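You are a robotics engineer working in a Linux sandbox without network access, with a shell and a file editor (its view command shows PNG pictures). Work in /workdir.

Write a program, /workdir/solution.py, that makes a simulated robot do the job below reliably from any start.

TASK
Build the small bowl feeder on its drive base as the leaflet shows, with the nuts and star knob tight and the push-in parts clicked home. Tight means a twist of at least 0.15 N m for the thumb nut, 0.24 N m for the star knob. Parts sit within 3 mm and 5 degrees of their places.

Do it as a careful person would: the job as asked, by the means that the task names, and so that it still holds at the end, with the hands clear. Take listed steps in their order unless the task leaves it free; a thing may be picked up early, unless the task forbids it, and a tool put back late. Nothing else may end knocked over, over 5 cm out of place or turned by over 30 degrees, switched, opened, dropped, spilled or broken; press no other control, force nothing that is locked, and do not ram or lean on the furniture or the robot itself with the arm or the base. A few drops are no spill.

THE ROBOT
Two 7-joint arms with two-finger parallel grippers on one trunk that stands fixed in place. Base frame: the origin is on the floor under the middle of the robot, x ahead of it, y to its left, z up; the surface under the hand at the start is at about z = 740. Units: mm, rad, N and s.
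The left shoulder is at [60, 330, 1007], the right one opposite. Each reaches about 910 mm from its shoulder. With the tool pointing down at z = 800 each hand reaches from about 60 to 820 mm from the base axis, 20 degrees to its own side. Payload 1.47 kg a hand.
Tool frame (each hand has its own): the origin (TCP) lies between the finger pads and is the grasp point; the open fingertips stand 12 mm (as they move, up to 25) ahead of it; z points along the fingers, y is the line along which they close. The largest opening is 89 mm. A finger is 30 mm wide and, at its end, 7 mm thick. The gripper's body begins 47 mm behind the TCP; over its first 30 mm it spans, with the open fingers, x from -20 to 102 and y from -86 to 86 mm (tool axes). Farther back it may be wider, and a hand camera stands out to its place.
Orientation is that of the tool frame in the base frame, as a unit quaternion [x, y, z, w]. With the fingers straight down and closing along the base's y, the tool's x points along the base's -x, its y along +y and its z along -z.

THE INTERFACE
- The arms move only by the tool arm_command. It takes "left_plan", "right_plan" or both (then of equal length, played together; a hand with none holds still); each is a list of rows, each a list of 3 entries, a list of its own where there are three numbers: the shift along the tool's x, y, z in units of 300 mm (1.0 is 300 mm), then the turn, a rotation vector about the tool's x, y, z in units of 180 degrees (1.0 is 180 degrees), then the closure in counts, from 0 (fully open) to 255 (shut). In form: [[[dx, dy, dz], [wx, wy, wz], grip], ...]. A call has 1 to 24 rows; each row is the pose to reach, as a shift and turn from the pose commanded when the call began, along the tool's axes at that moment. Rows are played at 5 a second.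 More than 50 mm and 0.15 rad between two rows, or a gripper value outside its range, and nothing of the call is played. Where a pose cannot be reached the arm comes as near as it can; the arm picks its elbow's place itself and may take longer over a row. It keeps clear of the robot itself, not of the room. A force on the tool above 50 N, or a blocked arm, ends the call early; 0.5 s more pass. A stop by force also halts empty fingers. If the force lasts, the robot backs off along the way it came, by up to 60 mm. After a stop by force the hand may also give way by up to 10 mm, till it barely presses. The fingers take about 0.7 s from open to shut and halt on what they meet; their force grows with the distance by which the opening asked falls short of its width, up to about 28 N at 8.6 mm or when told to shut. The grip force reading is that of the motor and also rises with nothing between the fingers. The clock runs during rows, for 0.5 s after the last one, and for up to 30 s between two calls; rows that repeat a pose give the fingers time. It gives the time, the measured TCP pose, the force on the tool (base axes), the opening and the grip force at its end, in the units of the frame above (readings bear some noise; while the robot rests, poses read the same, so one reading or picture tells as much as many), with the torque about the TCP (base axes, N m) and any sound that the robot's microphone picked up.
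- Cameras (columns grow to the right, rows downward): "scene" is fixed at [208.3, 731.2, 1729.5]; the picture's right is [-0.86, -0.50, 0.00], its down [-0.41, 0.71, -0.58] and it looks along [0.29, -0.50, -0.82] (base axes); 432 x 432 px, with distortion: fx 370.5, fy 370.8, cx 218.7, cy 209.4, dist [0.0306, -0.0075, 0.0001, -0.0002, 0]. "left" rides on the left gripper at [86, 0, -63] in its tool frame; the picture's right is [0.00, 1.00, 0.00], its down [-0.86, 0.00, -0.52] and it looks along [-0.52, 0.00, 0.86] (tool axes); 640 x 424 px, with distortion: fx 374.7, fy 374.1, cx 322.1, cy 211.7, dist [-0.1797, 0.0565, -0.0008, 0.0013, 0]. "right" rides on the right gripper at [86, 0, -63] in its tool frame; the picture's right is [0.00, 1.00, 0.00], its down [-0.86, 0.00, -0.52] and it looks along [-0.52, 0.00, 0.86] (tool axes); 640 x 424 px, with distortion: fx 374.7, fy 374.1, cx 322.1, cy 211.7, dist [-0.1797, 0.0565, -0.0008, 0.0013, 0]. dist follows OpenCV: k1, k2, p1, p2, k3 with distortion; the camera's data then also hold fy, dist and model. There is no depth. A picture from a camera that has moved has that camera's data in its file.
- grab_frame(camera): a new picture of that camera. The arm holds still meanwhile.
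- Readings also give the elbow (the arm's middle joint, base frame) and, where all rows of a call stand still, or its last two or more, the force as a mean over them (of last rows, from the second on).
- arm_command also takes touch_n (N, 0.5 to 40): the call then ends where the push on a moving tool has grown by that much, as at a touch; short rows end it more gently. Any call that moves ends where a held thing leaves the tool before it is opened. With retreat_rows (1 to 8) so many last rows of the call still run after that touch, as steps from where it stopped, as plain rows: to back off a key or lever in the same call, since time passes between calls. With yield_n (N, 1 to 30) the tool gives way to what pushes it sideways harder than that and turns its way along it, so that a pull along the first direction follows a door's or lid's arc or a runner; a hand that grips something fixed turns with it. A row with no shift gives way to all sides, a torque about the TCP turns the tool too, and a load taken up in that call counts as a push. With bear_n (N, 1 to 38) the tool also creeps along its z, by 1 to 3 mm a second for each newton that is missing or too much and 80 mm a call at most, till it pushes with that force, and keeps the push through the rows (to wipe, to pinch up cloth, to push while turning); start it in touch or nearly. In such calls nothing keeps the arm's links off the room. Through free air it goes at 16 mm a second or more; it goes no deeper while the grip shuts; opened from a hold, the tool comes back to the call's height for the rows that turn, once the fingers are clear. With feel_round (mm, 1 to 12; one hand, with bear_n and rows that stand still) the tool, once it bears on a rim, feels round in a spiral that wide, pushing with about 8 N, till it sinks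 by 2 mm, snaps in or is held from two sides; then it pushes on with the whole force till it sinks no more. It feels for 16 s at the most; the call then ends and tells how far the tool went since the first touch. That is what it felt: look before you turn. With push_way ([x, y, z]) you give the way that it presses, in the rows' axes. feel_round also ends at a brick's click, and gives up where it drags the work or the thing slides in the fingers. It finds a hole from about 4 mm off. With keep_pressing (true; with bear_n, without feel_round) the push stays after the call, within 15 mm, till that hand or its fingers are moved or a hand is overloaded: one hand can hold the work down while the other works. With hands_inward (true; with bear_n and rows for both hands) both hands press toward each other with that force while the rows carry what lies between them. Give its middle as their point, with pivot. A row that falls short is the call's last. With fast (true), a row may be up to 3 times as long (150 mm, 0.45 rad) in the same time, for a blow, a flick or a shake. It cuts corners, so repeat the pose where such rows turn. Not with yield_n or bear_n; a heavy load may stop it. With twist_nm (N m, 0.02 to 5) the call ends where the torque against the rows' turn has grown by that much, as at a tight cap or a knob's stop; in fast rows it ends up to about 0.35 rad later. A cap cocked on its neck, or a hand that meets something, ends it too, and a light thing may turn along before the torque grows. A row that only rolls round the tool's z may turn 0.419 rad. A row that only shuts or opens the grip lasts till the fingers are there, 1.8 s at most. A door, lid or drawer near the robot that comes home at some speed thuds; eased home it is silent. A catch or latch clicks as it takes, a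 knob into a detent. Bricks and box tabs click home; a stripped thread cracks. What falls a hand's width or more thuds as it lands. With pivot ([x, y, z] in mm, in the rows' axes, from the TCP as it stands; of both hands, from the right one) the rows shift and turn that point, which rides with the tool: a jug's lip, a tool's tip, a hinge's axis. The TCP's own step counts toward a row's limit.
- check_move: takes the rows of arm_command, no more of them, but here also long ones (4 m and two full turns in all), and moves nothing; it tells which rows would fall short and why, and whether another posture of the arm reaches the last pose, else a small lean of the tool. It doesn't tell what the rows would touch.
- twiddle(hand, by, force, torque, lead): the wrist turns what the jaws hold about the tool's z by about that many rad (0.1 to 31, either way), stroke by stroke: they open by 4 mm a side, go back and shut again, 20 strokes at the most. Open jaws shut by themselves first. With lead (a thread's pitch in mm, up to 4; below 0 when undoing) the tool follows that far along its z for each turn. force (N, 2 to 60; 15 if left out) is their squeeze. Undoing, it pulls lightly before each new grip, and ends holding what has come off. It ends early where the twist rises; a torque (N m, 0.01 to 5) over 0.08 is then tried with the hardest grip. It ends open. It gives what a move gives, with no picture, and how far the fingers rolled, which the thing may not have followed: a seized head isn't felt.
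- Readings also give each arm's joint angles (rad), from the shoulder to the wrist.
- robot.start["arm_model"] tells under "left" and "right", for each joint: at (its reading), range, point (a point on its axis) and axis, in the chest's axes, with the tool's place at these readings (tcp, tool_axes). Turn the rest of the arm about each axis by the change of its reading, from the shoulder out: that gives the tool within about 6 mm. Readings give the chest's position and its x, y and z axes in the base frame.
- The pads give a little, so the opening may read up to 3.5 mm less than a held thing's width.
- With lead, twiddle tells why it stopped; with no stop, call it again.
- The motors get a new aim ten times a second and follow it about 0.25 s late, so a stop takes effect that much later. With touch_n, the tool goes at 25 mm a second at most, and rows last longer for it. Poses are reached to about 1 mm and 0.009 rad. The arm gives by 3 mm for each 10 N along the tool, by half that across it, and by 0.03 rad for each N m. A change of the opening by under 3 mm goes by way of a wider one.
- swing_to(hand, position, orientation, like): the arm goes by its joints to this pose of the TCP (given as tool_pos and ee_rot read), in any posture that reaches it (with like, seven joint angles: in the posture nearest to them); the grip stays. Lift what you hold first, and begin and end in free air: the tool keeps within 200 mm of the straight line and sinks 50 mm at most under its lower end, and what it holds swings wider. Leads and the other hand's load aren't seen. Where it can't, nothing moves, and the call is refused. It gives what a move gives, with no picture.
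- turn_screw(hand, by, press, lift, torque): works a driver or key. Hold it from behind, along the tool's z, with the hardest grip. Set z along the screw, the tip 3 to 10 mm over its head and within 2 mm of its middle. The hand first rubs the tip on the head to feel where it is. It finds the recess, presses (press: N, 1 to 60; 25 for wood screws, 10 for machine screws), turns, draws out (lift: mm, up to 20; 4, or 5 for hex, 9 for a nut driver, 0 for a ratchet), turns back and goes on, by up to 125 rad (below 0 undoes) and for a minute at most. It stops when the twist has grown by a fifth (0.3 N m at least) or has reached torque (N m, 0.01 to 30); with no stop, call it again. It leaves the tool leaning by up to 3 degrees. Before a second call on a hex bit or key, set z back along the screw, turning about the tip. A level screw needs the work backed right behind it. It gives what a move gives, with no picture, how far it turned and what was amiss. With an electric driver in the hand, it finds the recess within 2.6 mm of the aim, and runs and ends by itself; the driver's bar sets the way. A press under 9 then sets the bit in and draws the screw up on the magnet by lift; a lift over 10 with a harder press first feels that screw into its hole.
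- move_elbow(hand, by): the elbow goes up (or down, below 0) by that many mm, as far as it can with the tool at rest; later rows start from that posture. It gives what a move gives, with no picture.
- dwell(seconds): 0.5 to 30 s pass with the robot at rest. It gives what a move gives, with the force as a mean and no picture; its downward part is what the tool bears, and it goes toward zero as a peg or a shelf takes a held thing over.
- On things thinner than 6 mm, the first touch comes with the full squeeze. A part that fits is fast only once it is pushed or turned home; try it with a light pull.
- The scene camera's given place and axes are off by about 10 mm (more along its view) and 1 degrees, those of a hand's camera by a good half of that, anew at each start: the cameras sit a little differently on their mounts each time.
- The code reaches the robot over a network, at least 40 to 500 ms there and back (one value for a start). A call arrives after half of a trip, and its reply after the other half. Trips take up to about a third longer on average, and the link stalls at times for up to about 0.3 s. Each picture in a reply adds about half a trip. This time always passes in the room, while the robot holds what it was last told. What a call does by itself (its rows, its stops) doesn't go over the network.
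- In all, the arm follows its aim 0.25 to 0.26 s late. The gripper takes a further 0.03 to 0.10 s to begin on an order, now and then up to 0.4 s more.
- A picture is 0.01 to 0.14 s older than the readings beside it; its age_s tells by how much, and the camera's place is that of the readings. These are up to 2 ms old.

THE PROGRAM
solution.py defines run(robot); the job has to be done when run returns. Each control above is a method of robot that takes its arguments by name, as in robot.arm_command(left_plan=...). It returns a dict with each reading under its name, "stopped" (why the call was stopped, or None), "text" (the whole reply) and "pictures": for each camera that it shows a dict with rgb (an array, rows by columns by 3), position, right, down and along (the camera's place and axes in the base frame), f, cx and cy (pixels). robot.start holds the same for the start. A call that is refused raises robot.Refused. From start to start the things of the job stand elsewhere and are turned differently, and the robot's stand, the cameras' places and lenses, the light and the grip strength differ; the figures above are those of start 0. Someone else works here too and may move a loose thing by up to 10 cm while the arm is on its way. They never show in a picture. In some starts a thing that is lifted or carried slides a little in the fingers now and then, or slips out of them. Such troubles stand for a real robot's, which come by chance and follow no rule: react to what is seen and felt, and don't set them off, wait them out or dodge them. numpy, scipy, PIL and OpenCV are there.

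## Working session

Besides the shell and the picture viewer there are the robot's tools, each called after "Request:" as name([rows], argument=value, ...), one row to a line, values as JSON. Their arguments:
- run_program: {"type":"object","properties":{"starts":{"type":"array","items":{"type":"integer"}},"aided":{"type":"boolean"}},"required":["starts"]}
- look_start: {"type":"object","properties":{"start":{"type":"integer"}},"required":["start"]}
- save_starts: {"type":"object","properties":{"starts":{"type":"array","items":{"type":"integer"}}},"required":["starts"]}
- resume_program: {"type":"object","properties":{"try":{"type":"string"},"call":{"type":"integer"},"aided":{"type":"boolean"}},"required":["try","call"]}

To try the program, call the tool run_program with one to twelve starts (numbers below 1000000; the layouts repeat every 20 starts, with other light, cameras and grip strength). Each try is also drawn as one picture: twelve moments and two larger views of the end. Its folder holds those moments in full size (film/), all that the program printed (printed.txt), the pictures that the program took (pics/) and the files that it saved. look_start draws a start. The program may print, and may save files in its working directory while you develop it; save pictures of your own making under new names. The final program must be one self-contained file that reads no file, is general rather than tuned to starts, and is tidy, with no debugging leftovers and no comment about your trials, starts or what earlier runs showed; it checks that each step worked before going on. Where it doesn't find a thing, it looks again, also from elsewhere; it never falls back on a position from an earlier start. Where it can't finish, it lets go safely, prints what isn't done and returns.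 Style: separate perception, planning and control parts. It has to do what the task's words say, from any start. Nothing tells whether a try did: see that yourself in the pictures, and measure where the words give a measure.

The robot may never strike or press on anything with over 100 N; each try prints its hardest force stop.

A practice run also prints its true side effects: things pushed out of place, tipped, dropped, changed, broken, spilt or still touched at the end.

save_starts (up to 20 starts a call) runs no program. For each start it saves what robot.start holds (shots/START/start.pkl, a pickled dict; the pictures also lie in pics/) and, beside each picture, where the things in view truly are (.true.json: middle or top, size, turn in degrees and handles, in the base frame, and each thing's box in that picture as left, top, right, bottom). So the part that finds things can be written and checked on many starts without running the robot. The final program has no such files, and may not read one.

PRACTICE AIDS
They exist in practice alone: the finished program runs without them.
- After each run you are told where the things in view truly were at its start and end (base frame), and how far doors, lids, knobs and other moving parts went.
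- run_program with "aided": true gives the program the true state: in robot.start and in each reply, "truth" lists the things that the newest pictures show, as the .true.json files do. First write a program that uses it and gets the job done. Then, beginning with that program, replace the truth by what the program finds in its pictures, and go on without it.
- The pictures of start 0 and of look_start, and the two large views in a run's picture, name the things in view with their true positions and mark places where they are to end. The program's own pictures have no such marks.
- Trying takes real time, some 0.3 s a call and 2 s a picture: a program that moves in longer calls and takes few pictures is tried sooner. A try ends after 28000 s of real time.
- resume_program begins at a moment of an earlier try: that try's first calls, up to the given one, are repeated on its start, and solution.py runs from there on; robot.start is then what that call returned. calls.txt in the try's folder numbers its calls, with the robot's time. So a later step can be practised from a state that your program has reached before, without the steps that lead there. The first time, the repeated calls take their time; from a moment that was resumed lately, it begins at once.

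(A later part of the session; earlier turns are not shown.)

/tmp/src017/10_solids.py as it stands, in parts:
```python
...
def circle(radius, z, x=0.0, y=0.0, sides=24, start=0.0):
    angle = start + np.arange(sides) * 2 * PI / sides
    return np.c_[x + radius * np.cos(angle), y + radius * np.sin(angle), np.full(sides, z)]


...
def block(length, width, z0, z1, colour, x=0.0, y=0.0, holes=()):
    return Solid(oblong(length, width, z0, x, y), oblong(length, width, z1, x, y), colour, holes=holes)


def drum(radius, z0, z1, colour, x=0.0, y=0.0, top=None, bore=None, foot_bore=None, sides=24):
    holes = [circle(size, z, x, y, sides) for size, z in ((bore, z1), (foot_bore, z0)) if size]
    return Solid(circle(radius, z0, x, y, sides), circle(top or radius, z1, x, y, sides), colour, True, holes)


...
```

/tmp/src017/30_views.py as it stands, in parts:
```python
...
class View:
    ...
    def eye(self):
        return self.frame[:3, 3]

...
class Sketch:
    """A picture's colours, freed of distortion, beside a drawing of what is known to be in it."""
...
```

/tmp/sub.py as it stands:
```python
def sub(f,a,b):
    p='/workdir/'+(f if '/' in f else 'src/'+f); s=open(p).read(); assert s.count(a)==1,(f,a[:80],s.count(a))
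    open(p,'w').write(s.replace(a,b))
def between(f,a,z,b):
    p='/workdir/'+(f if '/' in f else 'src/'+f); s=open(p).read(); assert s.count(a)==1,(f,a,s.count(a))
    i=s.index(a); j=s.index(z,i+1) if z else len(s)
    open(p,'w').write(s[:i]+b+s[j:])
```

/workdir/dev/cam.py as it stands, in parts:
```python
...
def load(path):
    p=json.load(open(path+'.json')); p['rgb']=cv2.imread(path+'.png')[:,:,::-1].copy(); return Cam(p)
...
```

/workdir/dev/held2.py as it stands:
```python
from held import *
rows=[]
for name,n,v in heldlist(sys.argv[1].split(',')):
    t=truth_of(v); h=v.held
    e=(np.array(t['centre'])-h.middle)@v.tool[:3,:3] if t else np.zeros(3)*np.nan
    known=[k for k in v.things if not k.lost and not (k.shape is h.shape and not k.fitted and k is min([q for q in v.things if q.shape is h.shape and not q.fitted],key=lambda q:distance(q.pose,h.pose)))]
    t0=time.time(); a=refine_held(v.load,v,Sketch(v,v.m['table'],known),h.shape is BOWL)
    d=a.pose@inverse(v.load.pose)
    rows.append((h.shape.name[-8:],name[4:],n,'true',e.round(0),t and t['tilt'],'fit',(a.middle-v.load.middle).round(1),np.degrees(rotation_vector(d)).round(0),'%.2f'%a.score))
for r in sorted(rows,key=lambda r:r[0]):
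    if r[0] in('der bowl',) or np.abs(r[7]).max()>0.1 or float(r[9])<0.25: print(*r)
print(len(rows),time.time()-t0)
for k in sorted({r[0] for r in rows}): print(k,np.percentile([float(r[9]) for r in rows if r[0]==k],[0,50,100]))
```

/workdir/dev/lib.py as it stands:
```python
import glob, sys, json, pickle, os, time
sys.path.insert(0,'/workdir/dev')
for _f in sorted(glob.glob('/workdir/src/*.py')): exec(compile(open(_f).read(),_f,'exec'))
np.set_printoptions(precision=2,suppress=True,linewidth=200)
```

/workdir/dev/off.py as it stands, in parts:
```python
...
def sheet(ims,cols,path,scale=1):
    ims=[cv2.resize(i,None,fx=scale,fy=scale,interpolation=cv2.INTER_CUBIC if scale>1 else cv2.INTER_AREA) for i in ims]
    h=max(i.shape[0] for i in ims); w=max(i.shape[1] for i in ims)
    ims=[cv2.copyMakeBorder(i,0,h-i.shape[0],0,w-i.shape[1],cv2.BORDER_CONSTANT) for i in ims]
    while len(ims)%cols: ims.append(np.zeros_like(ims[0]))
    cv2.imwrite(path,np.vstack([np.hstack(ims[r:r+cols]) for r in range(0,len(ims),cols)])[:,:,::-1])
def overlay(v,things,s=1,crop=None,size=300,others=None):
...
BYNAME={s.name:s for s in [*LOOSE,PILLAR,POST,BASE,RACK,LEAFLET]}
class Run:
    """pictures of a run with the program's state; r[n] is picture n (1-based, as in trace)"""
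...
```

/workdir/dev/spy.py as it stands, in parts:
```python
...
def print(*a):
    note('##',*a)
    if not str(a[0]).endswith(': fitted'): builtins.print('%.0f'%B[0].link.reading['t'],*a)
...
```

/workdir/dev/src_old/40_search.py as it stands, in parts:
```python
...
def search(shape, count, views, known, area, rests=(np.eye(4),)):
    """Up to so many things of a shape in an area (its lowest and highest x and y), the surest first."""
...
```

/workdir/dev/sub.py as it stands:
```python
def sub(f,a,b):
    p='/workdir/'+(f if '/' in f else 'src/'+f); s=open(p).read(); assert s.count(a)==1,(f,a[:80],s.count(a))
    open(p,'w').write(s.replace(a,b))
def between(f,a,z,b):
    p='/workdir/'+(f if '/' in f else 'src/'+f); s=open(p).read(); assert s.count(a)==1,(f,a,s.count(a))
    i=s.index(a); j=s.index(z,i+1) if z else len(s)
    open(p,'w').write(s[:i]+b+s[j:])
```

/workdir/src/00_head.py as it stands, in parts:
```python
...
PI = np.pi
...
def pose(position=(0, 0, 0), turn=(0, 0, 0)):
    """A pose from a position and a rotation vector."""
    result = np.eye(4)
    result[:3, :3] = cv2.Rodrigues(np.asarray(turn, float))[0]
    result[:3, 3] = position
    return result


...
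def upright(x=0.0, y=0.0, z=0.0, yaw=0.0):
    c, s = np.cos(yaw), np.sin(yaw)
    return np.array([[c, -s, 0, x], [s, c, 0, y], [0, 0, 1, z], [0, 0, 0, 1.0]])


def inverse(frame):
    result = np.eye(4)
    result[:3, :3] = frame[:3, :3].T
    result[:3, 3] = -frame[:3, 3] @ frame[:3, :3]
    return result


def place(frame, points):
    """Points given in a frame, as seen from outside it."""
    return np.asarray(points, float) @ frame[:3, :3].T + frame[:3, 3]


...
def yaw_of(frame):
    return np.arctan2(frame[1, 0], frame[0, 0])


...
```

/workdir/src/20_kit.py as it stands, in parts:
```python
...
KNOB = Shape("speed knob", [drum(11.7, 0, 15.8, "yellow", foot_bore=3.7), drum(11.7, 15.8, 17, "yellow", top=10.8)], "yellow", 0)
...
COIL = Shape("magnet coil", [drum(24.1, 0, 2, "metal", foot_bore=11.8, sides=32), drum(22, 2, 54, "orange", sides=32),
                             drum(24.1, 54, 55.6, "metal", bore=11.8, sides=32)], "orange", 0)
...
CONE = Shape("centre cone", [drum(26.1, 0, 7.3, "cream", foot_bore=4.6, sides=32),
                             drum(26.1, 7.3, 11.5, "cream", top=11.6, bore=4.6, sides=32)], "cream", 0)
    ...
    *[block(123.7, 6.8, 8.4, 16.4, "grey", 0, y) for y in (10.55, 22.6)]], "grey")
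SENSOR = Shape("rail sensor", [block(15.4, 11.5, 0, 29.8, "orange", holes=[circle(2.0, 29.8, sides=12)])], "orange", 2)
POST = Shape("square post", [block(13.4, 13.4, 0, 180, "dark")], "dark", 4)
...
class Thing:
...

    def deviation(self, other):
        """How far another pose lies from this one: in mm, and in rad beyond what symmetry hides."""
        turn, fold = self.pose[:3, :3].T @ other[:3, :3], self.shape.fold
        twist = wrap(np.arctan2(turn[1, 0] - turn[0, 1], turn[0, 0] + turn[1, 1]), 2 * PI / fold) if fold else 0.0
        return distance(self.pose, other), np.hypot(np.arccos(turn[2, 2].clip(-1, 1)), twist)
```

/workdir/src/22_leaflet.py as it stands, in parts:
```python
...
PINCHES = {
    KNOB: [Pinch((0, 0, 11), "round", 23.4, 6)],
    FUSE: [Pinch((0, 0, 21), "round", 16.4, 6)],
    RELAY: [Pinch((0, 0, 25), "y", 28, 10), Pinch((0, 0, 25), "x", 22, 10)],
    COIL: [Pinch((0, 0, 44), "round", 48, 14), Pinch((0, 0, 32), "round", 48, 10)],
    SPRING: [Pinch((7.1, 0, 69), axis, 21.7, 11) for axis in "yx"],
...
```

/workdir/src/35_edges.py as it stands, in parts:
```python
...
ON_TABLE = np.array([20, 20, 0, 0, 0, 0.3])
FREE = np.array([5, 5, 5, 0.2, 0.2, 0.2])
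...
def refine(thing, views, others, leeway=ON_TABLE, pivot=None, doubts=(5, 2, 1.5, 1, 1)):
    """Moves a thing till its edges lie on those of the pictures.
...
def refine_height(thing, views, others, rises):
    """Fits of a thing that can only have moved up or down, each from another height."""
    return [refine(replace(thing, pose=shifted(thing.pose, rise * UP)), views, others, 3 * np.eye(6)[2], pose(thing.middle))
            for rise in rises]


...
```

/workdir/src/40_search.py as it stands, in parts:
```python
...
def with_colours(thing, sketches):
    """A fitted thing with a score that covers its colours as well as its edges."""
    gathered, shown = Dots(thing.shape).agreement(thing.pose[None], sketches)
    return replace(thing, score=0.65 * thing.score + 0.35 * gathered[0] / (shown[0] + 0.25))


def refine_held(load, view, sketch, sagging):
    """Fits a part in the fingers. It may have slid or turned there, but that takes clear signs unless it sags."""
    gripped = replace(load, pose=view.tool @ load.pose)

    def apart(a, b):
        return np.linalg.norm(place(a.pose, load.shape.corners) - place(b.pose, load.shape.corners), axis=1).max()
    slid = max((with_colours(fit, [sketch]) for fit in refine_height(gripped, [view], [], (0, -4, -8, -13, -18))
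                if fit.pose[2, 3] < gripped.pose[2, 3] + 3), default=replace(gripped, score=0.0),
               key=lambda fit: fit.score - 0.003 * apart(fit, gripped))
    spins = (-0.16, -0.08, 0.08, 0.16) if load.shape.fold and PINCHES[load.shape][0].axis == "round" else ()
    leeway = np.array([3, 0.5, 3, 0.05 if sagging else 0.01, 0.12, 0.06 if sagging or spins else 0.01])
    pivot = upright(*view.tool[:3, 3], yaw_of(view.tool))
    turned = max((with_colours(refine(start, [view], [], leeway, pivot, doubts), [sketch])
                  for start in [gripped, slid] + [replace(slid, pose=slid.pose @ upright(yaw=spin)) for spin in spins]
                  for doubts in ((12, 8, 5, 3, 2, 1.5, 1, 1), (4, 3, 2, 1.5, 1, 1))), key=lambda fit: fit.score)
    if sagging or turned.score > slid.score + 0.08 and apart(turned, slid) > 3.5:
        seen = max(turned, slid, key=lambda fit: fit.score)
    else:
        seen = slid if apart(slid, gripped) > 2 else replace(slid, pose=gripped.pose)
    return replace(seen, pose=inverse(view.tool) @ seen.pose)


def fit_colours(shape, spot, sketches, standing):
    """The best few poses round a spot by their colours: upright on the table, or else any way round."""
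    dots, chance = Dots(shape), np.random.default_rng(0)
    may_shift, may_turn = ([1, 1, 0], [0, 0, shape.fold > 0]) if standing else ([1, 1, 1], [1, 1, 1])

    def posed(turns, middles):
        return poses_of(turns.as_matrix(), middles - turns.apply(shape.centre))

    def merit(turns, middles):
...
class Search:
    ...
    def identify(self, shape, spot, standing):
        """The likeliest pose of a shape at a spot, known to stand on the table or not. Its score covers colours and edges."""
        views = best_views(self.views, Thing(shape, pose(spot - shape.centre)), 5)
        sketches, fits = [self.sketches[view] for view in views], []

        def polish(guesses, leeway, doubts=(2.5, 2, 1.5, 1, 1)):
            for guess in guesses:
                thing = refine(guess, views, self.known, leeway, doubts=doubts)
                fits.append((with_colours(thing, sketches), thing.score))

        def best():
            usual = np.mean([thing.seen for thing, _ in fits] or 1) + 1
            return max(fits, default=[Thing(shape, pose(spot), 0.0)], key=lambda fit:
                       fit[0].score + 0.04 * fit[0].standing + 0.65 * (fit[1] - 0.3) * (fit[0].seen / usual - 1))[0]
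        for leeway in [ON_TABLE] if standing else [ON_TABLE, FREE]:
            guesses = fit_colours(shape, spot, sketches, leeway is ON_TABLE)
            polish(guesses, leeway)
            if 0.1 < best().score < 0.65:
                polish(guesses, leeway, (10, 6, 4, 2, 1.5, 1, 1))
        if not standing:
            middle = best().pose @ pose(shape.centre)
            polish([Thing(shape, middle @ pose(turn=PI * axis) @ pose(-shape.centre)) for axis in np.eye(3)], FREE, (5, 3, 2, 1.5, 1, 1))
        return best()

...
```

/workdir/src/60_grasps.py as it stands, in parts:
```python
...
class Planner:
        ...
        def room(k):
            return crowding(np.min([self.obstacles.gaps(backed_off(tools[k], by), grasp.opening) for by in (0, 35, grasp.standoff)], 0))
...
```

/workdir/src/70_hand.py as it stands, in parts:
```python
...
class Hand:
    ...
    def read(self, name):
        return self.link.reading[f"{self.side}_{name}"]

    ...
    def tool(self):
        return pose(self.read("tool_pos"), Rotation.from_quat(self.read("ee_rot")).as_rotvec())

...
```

```bash
cd /workdir && awk '/pick relay/{f=1} /relay: fitted/{f=0} f' runs/018_start11/trace.txt | grep -v identify | cut -c1-150; echo; awk '/pick relay/{f=1} /relay: fitted/{f=0} f' runs/018_start3/trace.txt | grep -v identify | cut -c1-150; echo;  awk '/pick rail sensor/{f=1} /square post: fitted/{f=0} f' runs/018_start11/trace.txt | grep -vE "identify|check|feel 5|seated" | cut -c1-150; awk '/pick fuse/{f=1} /fuse: fitted/{f=0} f' runs/018_start6/trace.txt | grep -v identify | cut -c1-150
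```

```text
 107   252 pick relay [258.   49.7   0. ] tilt 0 yaw -81 left cost 0.2 grip 0.0 lean 0 -> 0 to [538.  -64.9  46. ] tilt 0 yaw -180
 109   258   confirm relay pic 25 [ 0.2  0.6 -0. ] 0.38
 115   265   gripped 28.2
 117   270   held pic 26 [-0.  0.  0.] [-0.  0. -0.] 0.40 689
 118   272     feel 3 [ 0.  -0.6 11.4] F [1.2, 0.1, -0.5] w 28.2 
 122   277     feel 3 [-0.7 -0.   5.8] F [0.7, -0.5, -1.9] w 28.2 
 123   279     feel 8 [-0.7 -0.   5.3] F [0.8, 0.0, -0.2] w 28.2 
 124   280     feel 8 [-0.6  0.3  5. ] F [0.6, 0.0, 0.7] w 28.2 
 125   282     feel 12 [-0.6  0.3  4. ] F [1.1, -0.3, 0.3] w 28.2 
 126   284     feel 16 [-0.3  0.2  3.6] F [-1.0, -0.6, 0.0] w 28.2 
 127   286     feel 20 [-0.3 -0.2  2.9] F [-8.8, 5.6, 15.6] w 28.2 
 132   291     seated relay pic 27 [-0.   0.1 -0. ] 0.54 430
 132   291     placed pic 27 1 [-0.   0.1  3.6] (2.8) 0.54
 136   299     seated relay pic 29 [-0.3  0.1 -0. ] 0.44 1296
 136   299     placed pic 29 3 [-0.3  0.1  3.5] (2.8) 0.44
 136   299     askew [-0.3 -0.1 -0.8] 0.5 deg 0.49
 136   299   inspect [-0.3  0.1  3.5] angle 0.3  (np.True_, np.False_) 
 140   312     feel 3 [-0.6 -0.8  4.3] F [-0.4, 0.5, 0.1] w 0.1 
 141   314     feel 12 [-0.6 -0.2  4. ] F [-0.4, 0.9, 0.3] w 0.1 
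 142   316    call arm_command snap  
 142   316     feel 20 [-0.7 -0.1  1. ] F [-5.1, 4.1, 13.3] w 0.1 latched
 147   321     seated relay pic 30 [-0.4  0.1  0. ] 0.43 462
 147   321     placed pic 30 1 [-0.4  0.1  0. ] (3.5) 0.43
 151   330     seated relay pic 32 [-0.5  0.1 -0. ] 0.47 1292
 151   330     placed pic 32 3 [-0.5  0.1 -0. ] (3.5) 0.47
 151   330     askew [-0.   0.  -0.1] 1.2 deg 0.48
 151   330   inspect [-0.5  0.1  0. ] angle 0.1  (np.True_, np.True_) latched

 140   307 pick relay [727.4 -98.9   0. ] tilt 0 yaw 143 right cost 0.2 grip 0.0 lean 0 -> 0 to [588.  -14.8  46. ] tilt 0 yaw -180
 142   316   confirm relay pic 30 [-0.3 -0.1 -0. ] 0.36
 147   324   gripped 27.9
 149   327   held pic 31 [-0.  0.  0.] [ 0. -0.  0.] 0.35 695
 150   330     feel 3 [-0.2  0.6 10.4] F [-0.1, 0.6, -0.7] w 27.9 
 154   334     feel 3 [-0.2  0.3  6. ] F [0.7, 0.8, -0.2] w 27.9 
 155   336     feel 8 [-0.1  0.3  5.5] F [-0.4, 1.1, -0.4] w 27.9 
 156   337     feel 8 [-0.2  0.3  5.5] F [-0.5, -0.2, 0.1] w 27.9 
 157   339     feel 12 [ 0.1 -0.   3.9] F [0.3, -0.5, -0.6] w 27.9 
 158   342     feel 16 [0.1 0.1 3.5] F [-0.6, -0.3, 0.6] w 27.9 
 159   344     feel 20 [0.3 0.1 3. ] F [-6.6, -5.2, 15.4] w 27.9 
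 164   349     seated relay pic 32 [-0. -0. -0.] 0.44 449
 164   349     placed pic 32 1 [-0.  -0.   3.5] (3.0) 0.44
 168   357     seated relay pic 34 [-0.1 -0.  -0. ] 0.40 1348
 168   357     placed pic 34 3 [-0.1 -0.   3.5] (3.0) 0.40
 168   357     askew [-0.   0.1 -0.2] 0.7 deg 0.41
 168   357   inspect [-0.1 -0.   3.5] angle 0.1  (np.True_, np.False_) 
 170   369     feel 3 [-0.2  0.7  4.3] F [-0.1, 0.6, 0.4] w 0.1 
 171   371     feel 12 [-0.   0.7  4.3] F [-1.0, 0.0, 0.3] w 0.1 
 172   373    call arm_command snap  
 172   373     feel 20 [1.3 0.8 1.7] F [-7.3, -5.4, 17.1] w 0.1 latched
 177   377     seated relay pic 35 [ 0.2 -0.  -0. ] 0.31 479
 177   377     placed pic 35 1 [ 0.2 -0.  -0. ] (3.5) 0.31
 181   387     seated relay pic 37 [ 0.2 -0.1 -0. ] 0.35 1341
 181   387     placed pic 37 3 [ 0.2 -0.1 -0. ] (3.5) 0.35
 181   387     askew [-0.1  0.1 -0. ] 1.8 deg 0.37
 181   387   inspect [ 0.2 -0.1 -0. ] angle 0.4  (np.True_, np.True_) latched

 523  1582 pick rail sensor [ 326.4 -108.1    0. ] tilt 0 yaw 85 left cost 2.6 grip 0.3 lean -15 -> -15 to [387.8 -15.  185.3] tilt 0 yaw 90
 526  1593   confirm rail sensor pic 87 [-0.4  0.3  0. ] 0.62
 531  1600   gripped 16.1
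 533  1605   held pic 88 [-0.  0.  0.] [ 0.  0. -0.] 0.35 344
 534  1607     feel 3 [-0.3 -2.1 11.5] F [0.5, 0.7, -1.0] w 16.1 
 538  1612     feel 3 [ 0.7 -0.3  5.7] F [0.2, -0.7, 1.3] w 16.1 
 539  1613     feel 8 [ 0.8 -0.4  5.6] F [0.3, -0.6, 1.1] w 16.1 
 540  1615     feel 12 [ 0.6 -0.8  5.5] F [-1.4, 1.0, 2.1] w 16.1 
 541  1618     feel 16 [ 0.8 -0.4  5.5] F [-0.8, -0.5, 1.8] w 16.1 
 542  1620     feel 20 [ 1.  -0.3  5.5] F [-0.1, -0.2, 1.8] w 16.1 
 543  1621    call arm_command thud  
 545  1622     placed pic 89 1 [-0.1 -0.5  9. ] (5.6) 0.26
 551  1634     placed pic 91 3 [1.  0.3 5. ] (5.6) 0.21
 551  1634     askew [ 1.3 -0.4 -1.7] 16.8 deg 0.33
 551  1634   inspect [-0.5 -0.5  4. ] angle 16.7  (np.False_, np.False_) 
 551  1634 pick rail sensor [386.4 -14.5 189.3] tilt 17 yaw 91 left cost 1.8 grip 0.3 lean 3 -> -15 to [388.2 -15.3 185.3] tilt 0 yaw 91
 553  1642 ## rail sensor: the rail sensor is not where it was; trying again
 553  1642   relocate rail sensor pic 93 [386.4 -14.5 189.3] tilt 17 yaw 91
 571  1692   relocated rail sensor [249.5 -14.2   8. ] tilt 90 yaw -91 pic 98 
 571  1692 pick rail sensor [249.5 -14.2   8. ] tilt 90 yaw -91 left cost 14.1 grip 3.2 lean 30 -> -60 to [ 308. -224.    0.] tilt 0 yaw 90
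 575  1713   confirm rail sensor pic 99 [-0.6 -0.2 -0. ] 0.45
 580  1720   gripped 12.0
 583  1726   held pic 100 [-0.  0.  0.] [-0. -0.  0.] 0.36 295
 587  1732   set down [ 308.2 -224.8   -0. ] tilt 0 yaw 90 0.69 
 587  1732 pick rail sensor [ 308.2 -224.8   -0. ] tilt 0 yaw 90 left cost 0.7 grip 0.0 lean 0 -> 0 to [388.2 -15.3 185.3] tilt 0 yaw 91
 589  1737   confirm rail sensor pic 102 [ 0.1 -0.6  0. ] 0.63
 595  1745   gripped 12.0
 597  1749   held pic 103 [ 0. -0.  0.] [-0.  0. -0.] 0.29 356
 598  1752     feel 3 [ 0.3 -0.5  9.9] F [0.0, 0.4, -0.5] w 12.0 
 602  1756     feel 3 [-0.2 -0.1  6.2] F [0.3, -0.3, 0.7] w 12.0 
 603  1758     feel 8 [ 0.4 -0.9  6.2] F [-0.7, -0.3, 2.2] w 12.0 
 604  1760     feel 12 [ 0.4 -1.   6.2] F [0.2, -0.9, 1.6] w 12.0 
 609  1766     feel 3 [0.3 0.3 6.2] F [0.2, 0.2, 1.5] w 12.0 
 610  1768     feel 8 [ 0.8 -0.1  6.2] F [0.5, -1.4, 1.7] w 12.0 
 611  1770     feel 12 [ 1.1 -0.1  6.2] F [0.1, -1.2, 1.3] w 12.0 
 616  1775     feel 3 [-0.7  0.3  1.5] F [0.3, -0.4, 0.5] w 12.0 
 617  1777     feel 8 [-1.   0.  -0.1] F [-1.7, 0.0, 6.2] w 12.0 
 619  1779     feel 12 [-0.9 -0.2 -0.2] F [-3.5, 2.5, 13.5] w 12.0 
 621  1781     feel 16 [-1.  -0.1 -0.3] F [-2.6, 1.0, 15.9] w 12.0 
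 623  1784     feel 20 [-1.  -0.3 -0.4] F [-3.9, 4.7, 21.4] w 12.0 
 628  1789     placed pic 104 1 [-0.5  0.4 -0. ] (-0.2) 0.46
 632  1799     placed pic 106 3 [-1.   0.6 -0. ] (-0.2) 0.40
 632  1799     askew [ 0.6  0.4 -0.8] 4.1 deg 0.46
 632  1799   inspect [-0.4  0.1  0. ] angle 3.7  (np.True_, np.False_) 
 634  1810     feel 3 [0.5 0.  0.7] F [0.1, 0.4, 0.6] w 0.1 
 635  1812     feel 12 [ 0.5 -0.2  0.4] F [-2.0, 1.7, 6.9] w 0.1 
 637  1815     feel 20 [ 0.4 -0.4  0.2] F [-2.9, 4.2, 18.2] w 0.1 
 639  1818     feel 30 [ 0.7 -0.1  0. ] F [-3.4, 4.3, 26.0] w 0.1 
 644  1822     placed pic 107 1 [-0.3 -0.3  2.4] (-0.0) 0.50
 648  1832     placed pic 109 3 [-1.2  0.6 -0. ] (-0.0) 0.46
 648  1832     askew [-0.2  0.1 -0.1] 0.7 deg 0.47
 648  1832   inspect [-0.5 -0.   0. ] angle 0.8  (np.True_, np.True_) 
 648  1832 ## rail sensor: fitted
 648  1832 pick square post [ 565.2 -320.1    4. ] tilt 0 yaw 0 right cost 0.1 grip 0.0 lean 0 -> 0 to [514.9   0.1  12. ] tilt 0 yaw -90
 652  1843   confirm square post pic 110 [-0.3  0.2 -0. ] 0.80
 658  1851   gripped 14.0
 661  1858   held pic 111 [-3.3 -0.   1.7] [ 0.2 -0.7 -0.2] 0.45 703
 662  1860     feel 3 [ 2.7 -0.3 34.4] F [-0.6, 0.3, 0.0] w 14.0 
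 666  1865     feel 3 [ 0.2 -0.7 30.1] F [0.6, 0.3, -0.1] w 14.0 
 673  1873     feel 3 [ 2.1  0.9 30.2] F [0.2, 0.4, 0.8] w 14.0 
 680  1881     feel 3 [ 0.3  0.9 30.1] F [-0.1, 0.6, 0.2] w 14.0 
 687  1890     feel 3 [-0.1  0.5 30.3] F [-0.1, 0.4, 0.3] w 14.0 
 694  1898     feel 3 [-0.2 -0.1 30.3] F [0.1, 0.3, 0.3] w 14.0 
 701  1906     feel 3 [ 0.4 -1.  30.1] F [-0.5, 0.4, -0.2] w 14.0 
 708  1914     feel 3 [ 3.7 -0.4 30.3] F [-0.8, 1.1, -0.3] w 14.0 
 715  1923     feel 3 [ 2.4  2.1 30. ] F [0.3, 0.4, 0.5] w 14.0 
 722  1931     feel 3 [-0.1  3.3 30.2] F [-0.1, 0.6, 0.0] w 14.0 
 729  1940     feel 3 [-2.1  1.2 30.2] F [0.6, 0.0, 0.3] w 14.0 
 736  1948     feel 3 [-2.4 -1.5 30.4] F [1.6, -0.3, -0.5] w 14.0 
 743  1956     feel 3 [ 0.5 -3.2 28.9] F [0.2, -0.5, -0.3] w 14.0 
 745  1962     feel 8 [ 0.7 -1.6 -1.7] F [-0.4, -0.9, 4.8] w 14.0 
 748  1965     placed pic 112 1 [-0.2  0.1 -0. ] (-1.7) 0.52
 748  1965   inspect [-0.2  0.1  0. ] angle 1.1  (np.True_, np.True_) 
  66   196 pick fuse [ 513.2 -312.2    0. ] tilt 0 yaw 0 right cost 0.1 grip 0.0 lean 0 -> 0 to [593.1 -64.6  45. ] tilt 0 yaw -60
  68   204   confirm fuse pic 20 [-0.2 -1.   0. ] 0.54
  74   213   gripped 16.7
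  76   218   held pic 21 [-0.  0.  0.] [ 0.  0. -0.] 0.43 373
  77   220     feel 3 [-0.6 -0.2 14.3] F [0.0, -0.3, -0.1] w 16.7 
  81   226     feel 3 [ 0.1  0.2 11.3] F [0.3, -0.2, -0.2] w 16.7 
  82   228     feel 8 [ 0.1  0.  11. ] F [-0.3, -1.7, 0.0] w 16.7 
  83   231    call arm_command snap stopped in row 12 (right hand): the force on the tool changed by as much as was asked; the 
  83   231     feel 12 [0.  0.1 1.3] F [2.4, 0.3, -6.5] w 16.7 latched
  87   235     seated fuse pic 22 [ 0.1  0.1 -0. ] 0.55 209
  87   235     placed pic 22 1 [0.1 0.1 2. ] (2.0) 0.55
  93   251     seated fuse pic 24 [ 0.1  0.2 -0. ] 0.59 530
  93   251     placed pic 24 3 [0.1 0.2 2. ] (2.0) 0.59
  93   251     askew [ 0.  -0.   0.1] 0.4 deg 0.60
  93   251   inspect [0.1 0.2 2. ] angle 0.0  (np.True_, np.False_) latched
  95   262     feel 3 [0.2 0.4 2.1] F [0.3, 0.7, 0.4] w 0.1 latched
  96   264     feel 12 [-0.   0.7  1.2] F [-1.7, -1.3, 10.5] w 0.1 latched
 100   268     seated fuse pic 25 [-0.7 -0.3 -0. ] 0.54 189
 100   268     placed pic 25 1 [-0.7 -0.3 -0. ] (2.0) 0.54
 104   279     seated fuse pic 27 [-0.8  0.1 -0. ] 0.52 507
 104   279     placed pic 27 3 [-0.8  0.1 -0. ] (2.0) 0.52
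 104   279     askew [ 0.8 -0.1  1.1] 0.8 deg 0.62
 104   279   inspect [0.3 0.1 1.1] angle 0.8  (np.True_, np.True_) latched
```

```bash
cd /workdir && cat > dev/feels.py <<'E'
import glob,re,sys
for d in sorted(glob.glob('/workdir/runs/%s_*'%sys.argv[1])):
    cur=None; feels=[]
    for l in open(d+'/trace.txt'):
        m=re.search(r' pick (\w+ ?\w*) \[',l)
        if m: cur=m.group(1).strip(); feels=[]
        m=re.search(r'feel ([\d.]+) \[(.*?)\] F.* w ([\d.]+) ?(latched)?',l)
        if m: feels.append('%s:%s%s'%(m.group(1),m.group(2).split()[-1],'L' if m.group(4) else ''))
        if ' inspect ' in l and cur:
            if feels and any(a in cur for a in sys.argv[2:]): print(d[-7:],cur,' '.join(feels)[:150])
            feels=[]
E
python dev/feels.py 01[78] sensor; python dev/feels.py 018 relay;  python dev/feels.py 018 pillar
```

```text
_start0 rail sensor 3:4.1 5:-0.8L 8:-0.8L
_start0 rail sensor 3:8.9 3:9.1 3:8.8 3:8.6 3:2.2L 8:2.2L 12:2.2L 16:2.2L 20:2.9
_start0 rail sensor 3:0.1L 8:-0.3L
_start2 rail sensor 3:-0.3L 8:-0.3L
_start1 rail sensor 3:13.7 3:5.6 8:5.2 12:-0.3L
start10 rail sensor 3:13.2 3:5.6 8:5.4 12:5.3 16:-0.4L
start11 rail sensor 3:11.5 3:5.7 8:5.6 12:5.5 16:5.5 20:5.5
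start11 rail sensor 3:9.9 3:6.2 8:6.2 12:6.2 3:6.2 8:6.2 12:6.2 3:1.5 8:-0.1 12:-0.2 16:-0.3 20:-0.4
start11 rail sensor 3:0.7 12:0.4 20:0.2 30:0.
start12 rail sensor 3:12.2 3:3.7 8:3.6 12:3.5 16:3.7 20:3.6
start12 rail sensor 3:-1.6 12:-5.8 20:-7.1 30:-9.
start12 rail sensor 3:12.5 3:4. 8:4. 12:4. 16:4. 20:3.7
start12 rail sensor 3:6.5 12:6.5 20:6.5 30:5.9
start14 rail sensor 3:12.4 3:-0.1L
_start3 rail sensor 3:12. 3:7.2 8:0.1L
_start4 rail sensor 3:12. 3:-0.2L
_start6 rail sensor 3:12.6 3:4.7 8:-0.1L
_start7 rail sensor 3:12.3 3:4.9 8:-0.1L
_start8 rail sensor 3:12.1 3:0.1L
_start1 relay 3:10.9 3:6.6 8:5.7 12:4.3 8:4.3 12:4.2 16:2.6 20:0.8L
start10 relay 3:11.2 3:5.8 8:4.9 8:4.8 12:3.7 16:3. 20:-0.4L
start11 relay 3:11.4 3:5.8 8:5.3 8:5. 12:4. 16:3.6 20:2.9
start11 relay 3:4.3 12:4. 20:1.L
start12 relay 3:10.8 3:7. 8:5.8 12:4.1 8:4.2 12:4. 16:3.2 20:-0.L
start14 relay 3:12.8 3:5.8 8:5.2 8:5.2 12:3.9 16:3. 20:-0.L
start15 relay 3:10.7 3:6.1 8:5.8 12:4.4 8:4.4 12:4.3 16:3.5 20:-0.L
_start3 relay 3:10.4 3:6. 8:5.5 8:5.5 12:3.9 16:3.5 20:3.
_start3 relay 3:4.3 12:4.3 20:1.7L
_start4 relay 3:11. 3:6.1 8:5.1 8:5.1 12:4.1 16:3.2 20:-0.1L
_start6 relay 3:10.5 3:6.3 8:5.2 8:5.3 12:4.1 16:3.2 20:-0.L
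_start7 relay 3:11.4 3:7.7 8:5.4 8:5.2 12:3.7 16:3.4 20:-0.3L
_start8 relay 3:11.7 3:6.5 8:5.4 8:5.3 12:4.1 16:3.4 20:-0.2L
_start1 rail pillar 3:23. 3:1.2 8:0.2L
_start1 rail pillar 3:23.5 3:1.1 8:0.1L
start10 rail pillar 3:22.2 3:19.4 8:1.7L
start10 rail pillar 3:21.2 3:-0.4 8:-1.8L
start11 rail pillar 3:22.7 3:-0.L
start11 rail pillar 3:21.3 3:0.2L
start12 rail pillar 3:22.6 3:0.2L
start12 rail pillar 3:21.8 3:0.5L
start14 rail pillar 3:21.8 3:-0.L
start14 rail pillar 3:22.2 3:0.2L
start15 rail pillar 3:21.7 3:1. 8:-0.L
start15 rail pillar 3:23.1 3:1.4 8:0.2L
_start3 rail pillar 3:20.1 3:0.4L
_start3 rail pillar 3:24. 3:0.2L
_start4 rail pillar 3:22.3 3:17.6 8:0.1L
_start4 rail pillar 3:22.4 3:-0.L
_start6 rail pillar 3:22.9 3:1.6L
_start6 rail pillar 3:23.1 3:1.5 8:0.1L
_start7 rail pillar 3:21.1 3:0.2L
_start7 rail pillar 3:24.1 3:0.2L
_start8 rail pillar 3:22. 3:18. 8:-0.1L
_start8 rail pillar 3:23.5 3:0.1L
```

```bash
cd /workdir/dev && cat > t2.py <<'E'
from off import *
import re
ims=[]
for d in sorted(glob.glob('/workdir/runs/018_*')):
    r=Run(os.path.basename(d))
    for l in open(d+'/trace.txt'):
        m=re.search(r'confirm rail sensor pic (\d+)',l)
        if m:
            v=r[int(m.group(1))]; t=[k for k in v.things if k.shape is SENSOR][0]
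            im=overlay(v,[],crop=t,size=240); cv2.putText(im,d[-2:]+' '+m.group(1),(2,14),0,.5,(255,255,255),1); ims.append(im)
sheet(ims,5,'/workdir/v/a.png')
E
OMP_NUM_THREADS=1 python t2.py
```

```text
(no output)
```

View /workdir/v/a.png

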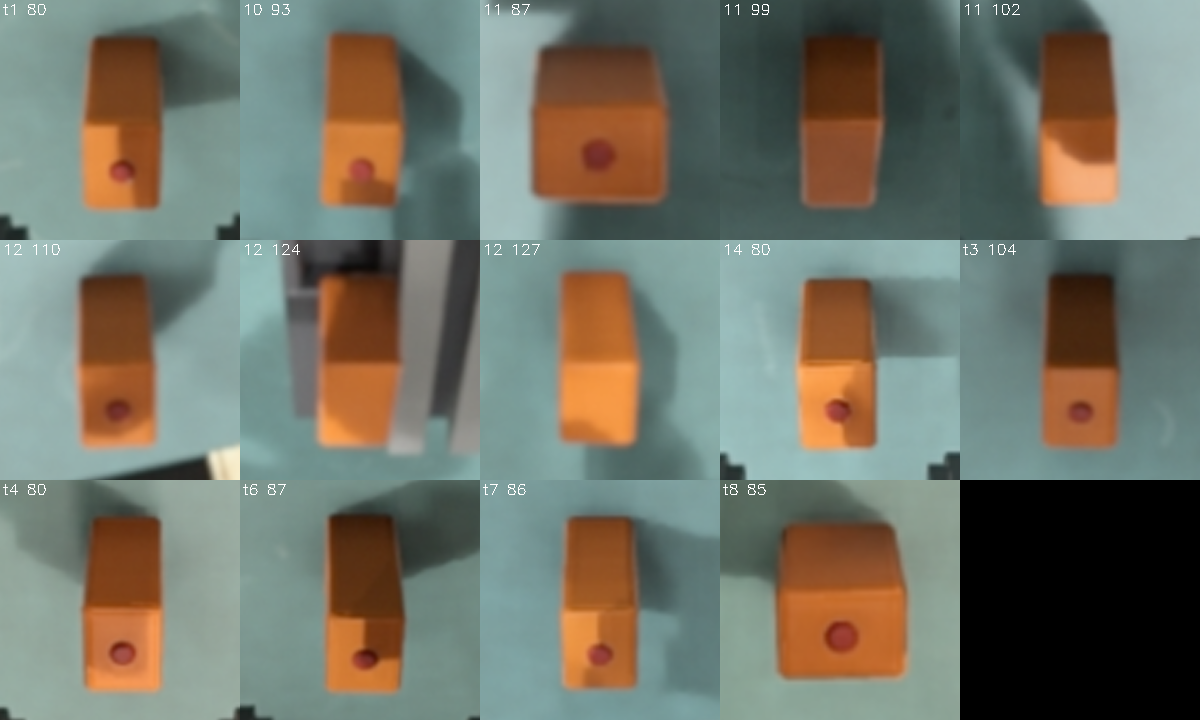

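```bash
cd /workdir && python - <<'E'
exec(open('/workdir/dev/sub.py').read())
sub('20_kit.py','''[block(15.4, 11.5, 0, 29.8, "orange", holes=[circle(2.0, 29.8, sides=12)])], "orange", 2)''','''[block(15.4, 11.5, 0, 29.8, "orange"), drum(2.0, 29.8, 30.2, "red", sides=12)], "orange", 2)''')
sub('20_kit.py','''    def deviation(self, other):''','''    def reversals(self):
        """The thing turned half round about each of its axes; all of these take up much the same room."""
        middle = self.pose @ pose(self.shape.centre)
        return [replace(self, pose=middle @ pose(turn=PI * axis) @ pose(-self.shape.centre)) for axis in np.eye(3)]

    def deviation(self, other):''')
sub('40_search.py','''            middle = best().pose @ pose(shape.centre)
            polish([Thing(shape, middle @ pose(turn=PI * axis) @ pose(-shape.centre)) for axis in np.eye(3)], FREE, (5, 3, 2, 1.5, 1, 1))
''','''            polish(best().reversals(), FREE, (5, 3, 2, 1.5, 1, 1))
''')
E
cd dev; cat > flips.py <<'E'
from off import *
import re
from multiprocessing import Pool
def f(d):
    r=Run(os.path.basename(d)); rows=[]
    for l in open(d+'/trace.txt'):
        m=re.search(r'confirm (.*) pic (\d+)',l)
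        if m:
            v=r[int(m.group(2))]; sh=BYNAME[m.group(1)]; t=min([k for k in v.things if k.shape is sh],key=lambda k:np.linalg.norm(k.middle-v.tool[:3,3]))
            others=[k for k in v.things if k is not t and not k.lost]; sk=[Sketch(v,v.m['table'],others)]
            lee=(ON_TABLE,None) if t.standing else (np.array([2,2,0,0,0,0]),pose(t.middle))
            a=refine(t,[v],others,*lee,doubts=(8,4,2,1.5,1,1))
            sc=[with_colours(k,sk).score for k in [a]+[refine(q,[v],others,*lee,doubts=(4,2,1.5,1,1)) for q in a.reversals()]]
            rows.append((sh.name,d[-2:],m.group(2),t.standing,*sc))
    return rows
if __name__=='__main__':
    cv2.setNumThreads(1)
    with Pool(2) as p: rows=sum(p.map(f,sorted(glob.glob('/workdir/runs/018_*')),1),[])
    for n in sorted({r[0] for r in rows}):
        a=np.array([r[4:] for r in rows if r[0]==n and r[3]]); d=a[:,1:]-a[:,:1]
        print('%-15s'%n,len(a),'score',a[:,0].min().round(2),'median',np.median(d,0),'max',d.max(0))
    for r in rows:
        if not r[3] or r[0]=='rail sensor': print(r[:4],np.round(r[4:],2))
E
OMP_NUM_THREADS=1 python flips.py
```

```text
armature plate  11 score 0.58 median [-0.7  -0.66 -0.6 ] max [-0.59 -0.62 -0.57]
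centre cone     16 score 0.56 median [-0.24 -0.25 -0.01] max [-0.18 -0.18  0.04]
feed rail       10 score 0.63 median [-0.16 -0.18 -0.29] max [-0.12 -0.12 -0.26]
feeder bowl     11 score 0.5 median [-0.46 -0.41 -0.3 ] max [-0.34 -0.38 -0.24]
fuse            12 score 0.48 median [-0.43 -0.44 -0.  ] max [-0.34 -0.33  0.02]
level switch    8 score 0.47 median [-0.17 -0.55 -0.57] max [-0.12 -0.4  -0.42]
magnet coil     13 score 0.46 median [-0.   -0.    0.02] max [0.04 0.05 0.04]
rail pillar     22 score 0.41 median [-0.12 -0.12  0.  ] max [-0.07 -0.06  0.03]
rail sensor     12 score 0.47 median [0.01 0.   0.  ] max [0.18 0.18 0.02]
relay           11 score 0.42 median [-0.36 -0.36  0.01] max [-0.31 -0.31  0.02]
speed knob      13 score 0.59 median [-0.06 -0.06  0.  ] max [-0.02 -0.01  0.01]
spring pack     34 score 0.47 median [-0.45 -0.32 -0.37] max [-0.27 -0.24 -0.28]
square post     8 score 0.55 median [-0.03 -0.01 -0.  ] max [0.05 0.02 0.03]
star knob       11 score 0.37 median [-0.43 -0.43  0.  ] max [-0.34 -0.33  0.04]
thumb nut       33 score 0.45 median [-0.24 -0.24 -0.  ] max [-0.18 -0.18  0.01]
('rail sensor', 't1', '80', np.True_) [0.64 0.63 0.63 0.63]
('rail pillar', '10', '85', np.False_) [0.72 0.66 0.67 0.7 ]
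('rail sensor', '10', '93', np.True_) [0.62 0.65 0.64 0.6 ]
('rail sensor', '11', '87', np.True_) [0.6  0.61 0.63 0.61]
('rail sensor', '11', '99', np.False_) [0.37 0.54 0.55 0.39]
('rail sensor', '11', '102', np.True_) [0.47 0.65 0.65 0.49]
('magnet coil', '12', '40', np.False_) [0.57 0.56 0.56 0.54]
('magnet coil', '12', '47', np.False_) [0.43 0.42 0.41 0.41]
('rail sensor', '12', '110', np.True_) [0.6  0.62 0.61 0.59]
('rail sensor', '12', '124', np.False_) [0.45 0.64 0.63 0.44]
('rail sensor', '12', '127', np.True_) [0.51 0.69 0.68 0.51]
('rail sensor', '14', '80', np.True_) [0.7  0.68 0.68 0.69]
('rail sensor', 't3', '104', np.True_) [0.62 0.65 0.64 0.63]
('rail sensor', 't4', '80', np.True_) [0.72 0.7  0.72 0.72]
('rail sensor', 't6', '87', np.True_) [0.64 0.63 0.62 0.63]
('square post', 't6', '99', np.False_) [0.58 0.61 0.58 0.59]
('rail sensor', 't7', '86', np.True_) [0.67 0.68 0.66 0.67]
('rail sensor', 't8', '85', np.True_) [0.71 0.72 0.71 0.72]
```

```bash
cd /workdir && python - <<'E'
exec(open('/workdir/dev/sub.py').read())
between('40_search.py','def refine_held','def fit_colours','''def refine_held(load, view, sketch, sagging):
    """Fits a part in the fingers. It may have slid down, spun or swung there, but that takes clear signs unless it sags."""
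    gripped, pivot = replace(load, pose=view.tool @ load.pose), upright(*view.tool[:3, 3], yaw_of(view.tool))

    def apart(a, b):
        return np.linalg.norm(place(a.pose, load.shape.corners) - place(b.pose, load.shape.corners), axis=1).max()

    def best_fit(starts, leeway):
        return max((with_colours(refine(start, [view], [], np.array(leeway), pivot, doubts), [sketch]) for start in starts
                    for doubts in ((12, 8, 5, 3, 2, 1.5, 1, 1), (4, 3, 2, 1.5, 1, 1))), key=lambda fit: fit.score)
    slid = max((with_colours(fit, [sketch]) for fit in refine_height(gripped, [view], [], (0, -4, -8, -13, -18))
                if fit.pose[2, 3] < gripped.pose[2, 3] + 3), default=replace(gripped, score=0.0),
               key=lambda fit: fit.score - 0.003 * apart(fit, gripped))
    spins = (-0.16, -0.08, 0.08, 0.16) if load.shape.fold and PINCHES[load.shape][0].axis == "round" else ()
    turned = best_fit([gripped, slid] + [replace(slid, pose=slid.pose @ upright(yaw=spin)) for spin in spins],
                      [3, 0.5, 3, 0.05, 0.12, 0.06] if sagging else [0.05, 0.05, 1, 0.01, 0.12, 0.06 if spins else 0.01])
    if sagging or turned.score > slid.score + 0.08 and apart(turned, slid) > 3.5:
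        seen = max(turned, slid, key=lambda fit: fit.score)
    else:
        seen = slid if apart(slid, gripped) > 2 else replace(slid, pose=gripped.pose)
    if seen.score < 0.25:
        swings = [pivot @ pose((0, 0, -6), (0, angle, 0)) @ inverse(pivot) @ gripped.pose for angle in np.linspace(-1.2, 1.2, 9)]
        swung = best_fit([replace(load, pose=swing) for swing in swings], [5, 0.3, 5, 0.01, 0.2, 0.01])
        seen = swung if swung.score > seen.score + 0.15 else seen
    return replace(seen, pose=inverse(view.tool) @ seen.pose)


''')
E
cd dev; cat held.py; time OMP_NUM_THREADS=1 python held2.py $(ls ../runs | grep 018_ | tr '\n' ',' | sed 's/,$//')
```

```text
from off import *
import re
def heldlist(runs):
    for name in runs:
        r=Run(name)
        for n in [int(m) for m in re.findall(r'held pic (\d+)',open(r.d+'/trace.txt').read())]: yield name,n,r[n]
def truth_of(v):
    c=[t for t in v.m['truth'] or [] if NAMES.get(t['name']) is v.held.shape]
    c=sorted(c,key=lambda t:np.linalg.norm(v.held.middle-t['centre']))
    return c[0] if c and np.linalg.norm(v.held.middle-c[0]['centre'])<40 else None
if __name__=='__main__':
    rows=[]
    for name,n,v in heldlist(['017_start0','017_start2','017_start5','017_start9']):
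        t=truth_of(v); h=v.held
        e=(np.array(t['centre'])-h.middle)@v.tool[:3,:3] if t else np.zeros(3)*np.nan
        a=refine(h,[v],[],np.array([4,.5,4,.01,.1,.01]),v.tool,(5,3,2,1.5,1,1))
        d=inverse(v.tool)@a.pose@inverse(h.pose)@v.tool
        rows.append((h.shape.name,name[4:],n,v.hand[0],'truth',e.round(1),t and t['tilt'],'fit',((a.middle-h.middle)@v.tool[:3,:3]).round(1),np.degrees(rotation_vector(d)).round(1),'%.2f'%a.score))
    for r in sorted(rows,key=lambda r:r[0]): print(*r)
are post start3 110 true [-1. -0. -0.] 0 fit [ 0. -0.  0.] [-0. -0. -0.] 0.18
der bowl start1 58 true [ 0. -1.  8.] 1 fit [ 0.2 -1.2  7.6] [ 2. -0.  0.] 0.44
der bowl start10 64 true [ 1. -1.  1.] 1 fit [ 0.1 -0.4  1.2] [ 1.  0. -0.] 0.38
der bowl start11 61 true [ 1. -1.  1.] 1 fit [ 0.1 -0.5  1.2] [ 1.  0. -0.] 0.51
der bowl start12 81 true [nan nan nan] None fit [-0.4  0.7  0.9] [-1.  0. -0.] 0.50
der bowl start14 58 true [-0. -1.  5.] 1 fit [-0.5 -0.5  3.9] [ 1. -0. -0.] 0.48
der bowl start15 58 true [0. 1. 1.] 1 fit [0.8 0.6 1.3] [-1.  0.  1.] 0.49
der bowl start3 70 true [-0.  1.  1.] 1 fit [0.2 0.9 1.2] [-1. -0.  0.] 0.31
der bowl start4 58 true [-0.  1.  1.] 1 fit [-0.   0.8  1.1] [-1.  0.  0.] 0.52
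der bowl start6 61 true [-0.  1.  1.] 1 fit [0.  0.8 1.2] [-1.  0.  0.] 0.50
der bowl start7 64 true [1. 1. 1.] 1 fit [1.1 1.1 1. ] [-1.  1.  1.] 0.43
der bowl start8 61 true [1. 1. 1.] 1 fit [1.1 0.8 1.1] [-1.  0.  1.] 0.46
eed knob start3 21 true [nan nan nan] None fit [-0.  0.  0.] [-0.  0.  0.] 0.24
eed rail start12 108 true [nan nan nan] None fit [-0.  -0.   4.3] [ 0.  0. -0.] 0.33
fuse start10 21 true [nan nan nan] None fit [-0.  -0.   2.1] [-0. -0. -0.] 0.38
ing pack start7 43 true [-0.  0. -0.] 0 fit [0. 0. 0.] [-0. -0. -0.] 0.22
ing pack start7 46 true [ 0.  0. -0.] 0 fit [ 0. -0.  0.] [ 0.  0. -0.] 0.23
l pillar start1 68 true [-0. -0. -0.] 0 fit [ 0. -0.  0.] [ 0.  0. -0.] 0.22
l pillar start10 74 true [-0. -1. -1.] 1 fit [ 0. -0.  0.] [-0. -0.  0.] 0.17
l pillar start12 98 true [nan nan nan] None fit [0. 0. 0.] [0. 0. 0.] 0.20
l pillar start3 92 true [-0. -0.  0.] 0 fit [-0.  0.  0.] [-0. -0. -0.] 0.12
l pillar start4 68 true [-0.  0. -0.] 0 fit [ 0. -0.  0.] [0. 0. 0.] 0.22
l pillar start7 74 true [-1.  0. -1.] 0 fit [ 0. -0.  0.] [ 0. -0.  0.] 0.22
l pillar start8 71 true [-1.  0.  0.] 1 fit [0. 0. 0.] [ 0. -0. -0.] 0.22
l sensor start11 103 true [-0. -0.  0.] 180 fit [0. 0. 0.] [-0.  0.  0.] 0.22
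l sensor start12 111 true [nan nan nan] None fit [-0.  -0.   2.2] [ 0. -0. -0.] 0.37
l sensor start3 105 true [nan nan nan] None fit [-0.  0.  0.] [0. 0. 0.] 0.24
l switch start10 102 true [-1. -1. -0.] 0 fit [-0. -0.  0.] [-0. -0.  0.] 0.21
l switch start7 95 true [0. 0. 0.] 0 fit [0.8 0.3 0.4] [ 0.  0. -0.] 0.42
net coil start12 31 true [ 7. -2.  8.] 47 fit [ 8.2 -2.9  2.5] [ 2. 33. -0.] 0.32
net coil start12 32 true [ 9. -2.  6.] 56 fit [-0.   0.  10.1] [ 0. -0. -0.] 0.18
net coil start12 48 true [-12.   0.  12.] 158 fit [-12.9   0.3  11.1] [ -1. -34.   1.] 0.36
tar knob start10 70 true [-0. -0.  0.] 0 fit [0. 0. 0.] [-0. -0. -0.] 0.22
tar knob start3 88 true [ 0.  0. -0.] 0 fit [ 0. -0.  0.] [-0.  0. -0.] 0.24
223 1.5063929557800293
are post [0.18 0.36 0.52]
der bowl [0.31 0.48 0.52]
eed knob [0.24 0.51 0.65]
eed rail [0.33 0.51 0.63]
fuse [0.28 0.41 0.55]
humb nut [0.46 0.58 0.74]
ing pack [0.22 0.34 0.46]
l pillar [0.12 0.27 0.52]
l sensor [0.22 0.34 0.52]
l switch [0.21 0.46 0.56]
net coil [0.18 0.37 0.45]
re plate [0.31 0.38 0.49]
relay [0.36 0.4  0.5 ]
tar knob [0.22 0.32 0.47]
tre cone [0.33 0.43 0.58]
real	5m11.812s
user	5m2.126s
sys	0m6.941s
```

```bash
cd /workdir/dev && cat > t2.py <<'E'
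from off import *
import re
ims=[]
for sh in (KNOB,COIL,CONE):
  for d in sorted(glob.glob('/workdir/runs/018_*'))[:5]:
    r=Run(os.path.basename(d))
    for l in open(d+'/trace.txt'):
        m=re.search(r'confirm %s pic (\d+)'%sh.name,l)
        if m:
            v=r[int(m.group(1))]; t=[k for k in v.things if k.shape is sh][0]
            im=overlay(v,[],crop=t,size=200); cv2.putText(im,d[-2:]+' '+m.group(1),(2,14),0,.5,(255,255,255),1); ims.append(im)
sheet(ims,6,'/workdir/v/a.png')
E
OMP_NUM_THREADS=1 python t2.py
```

```text
(no output)
```

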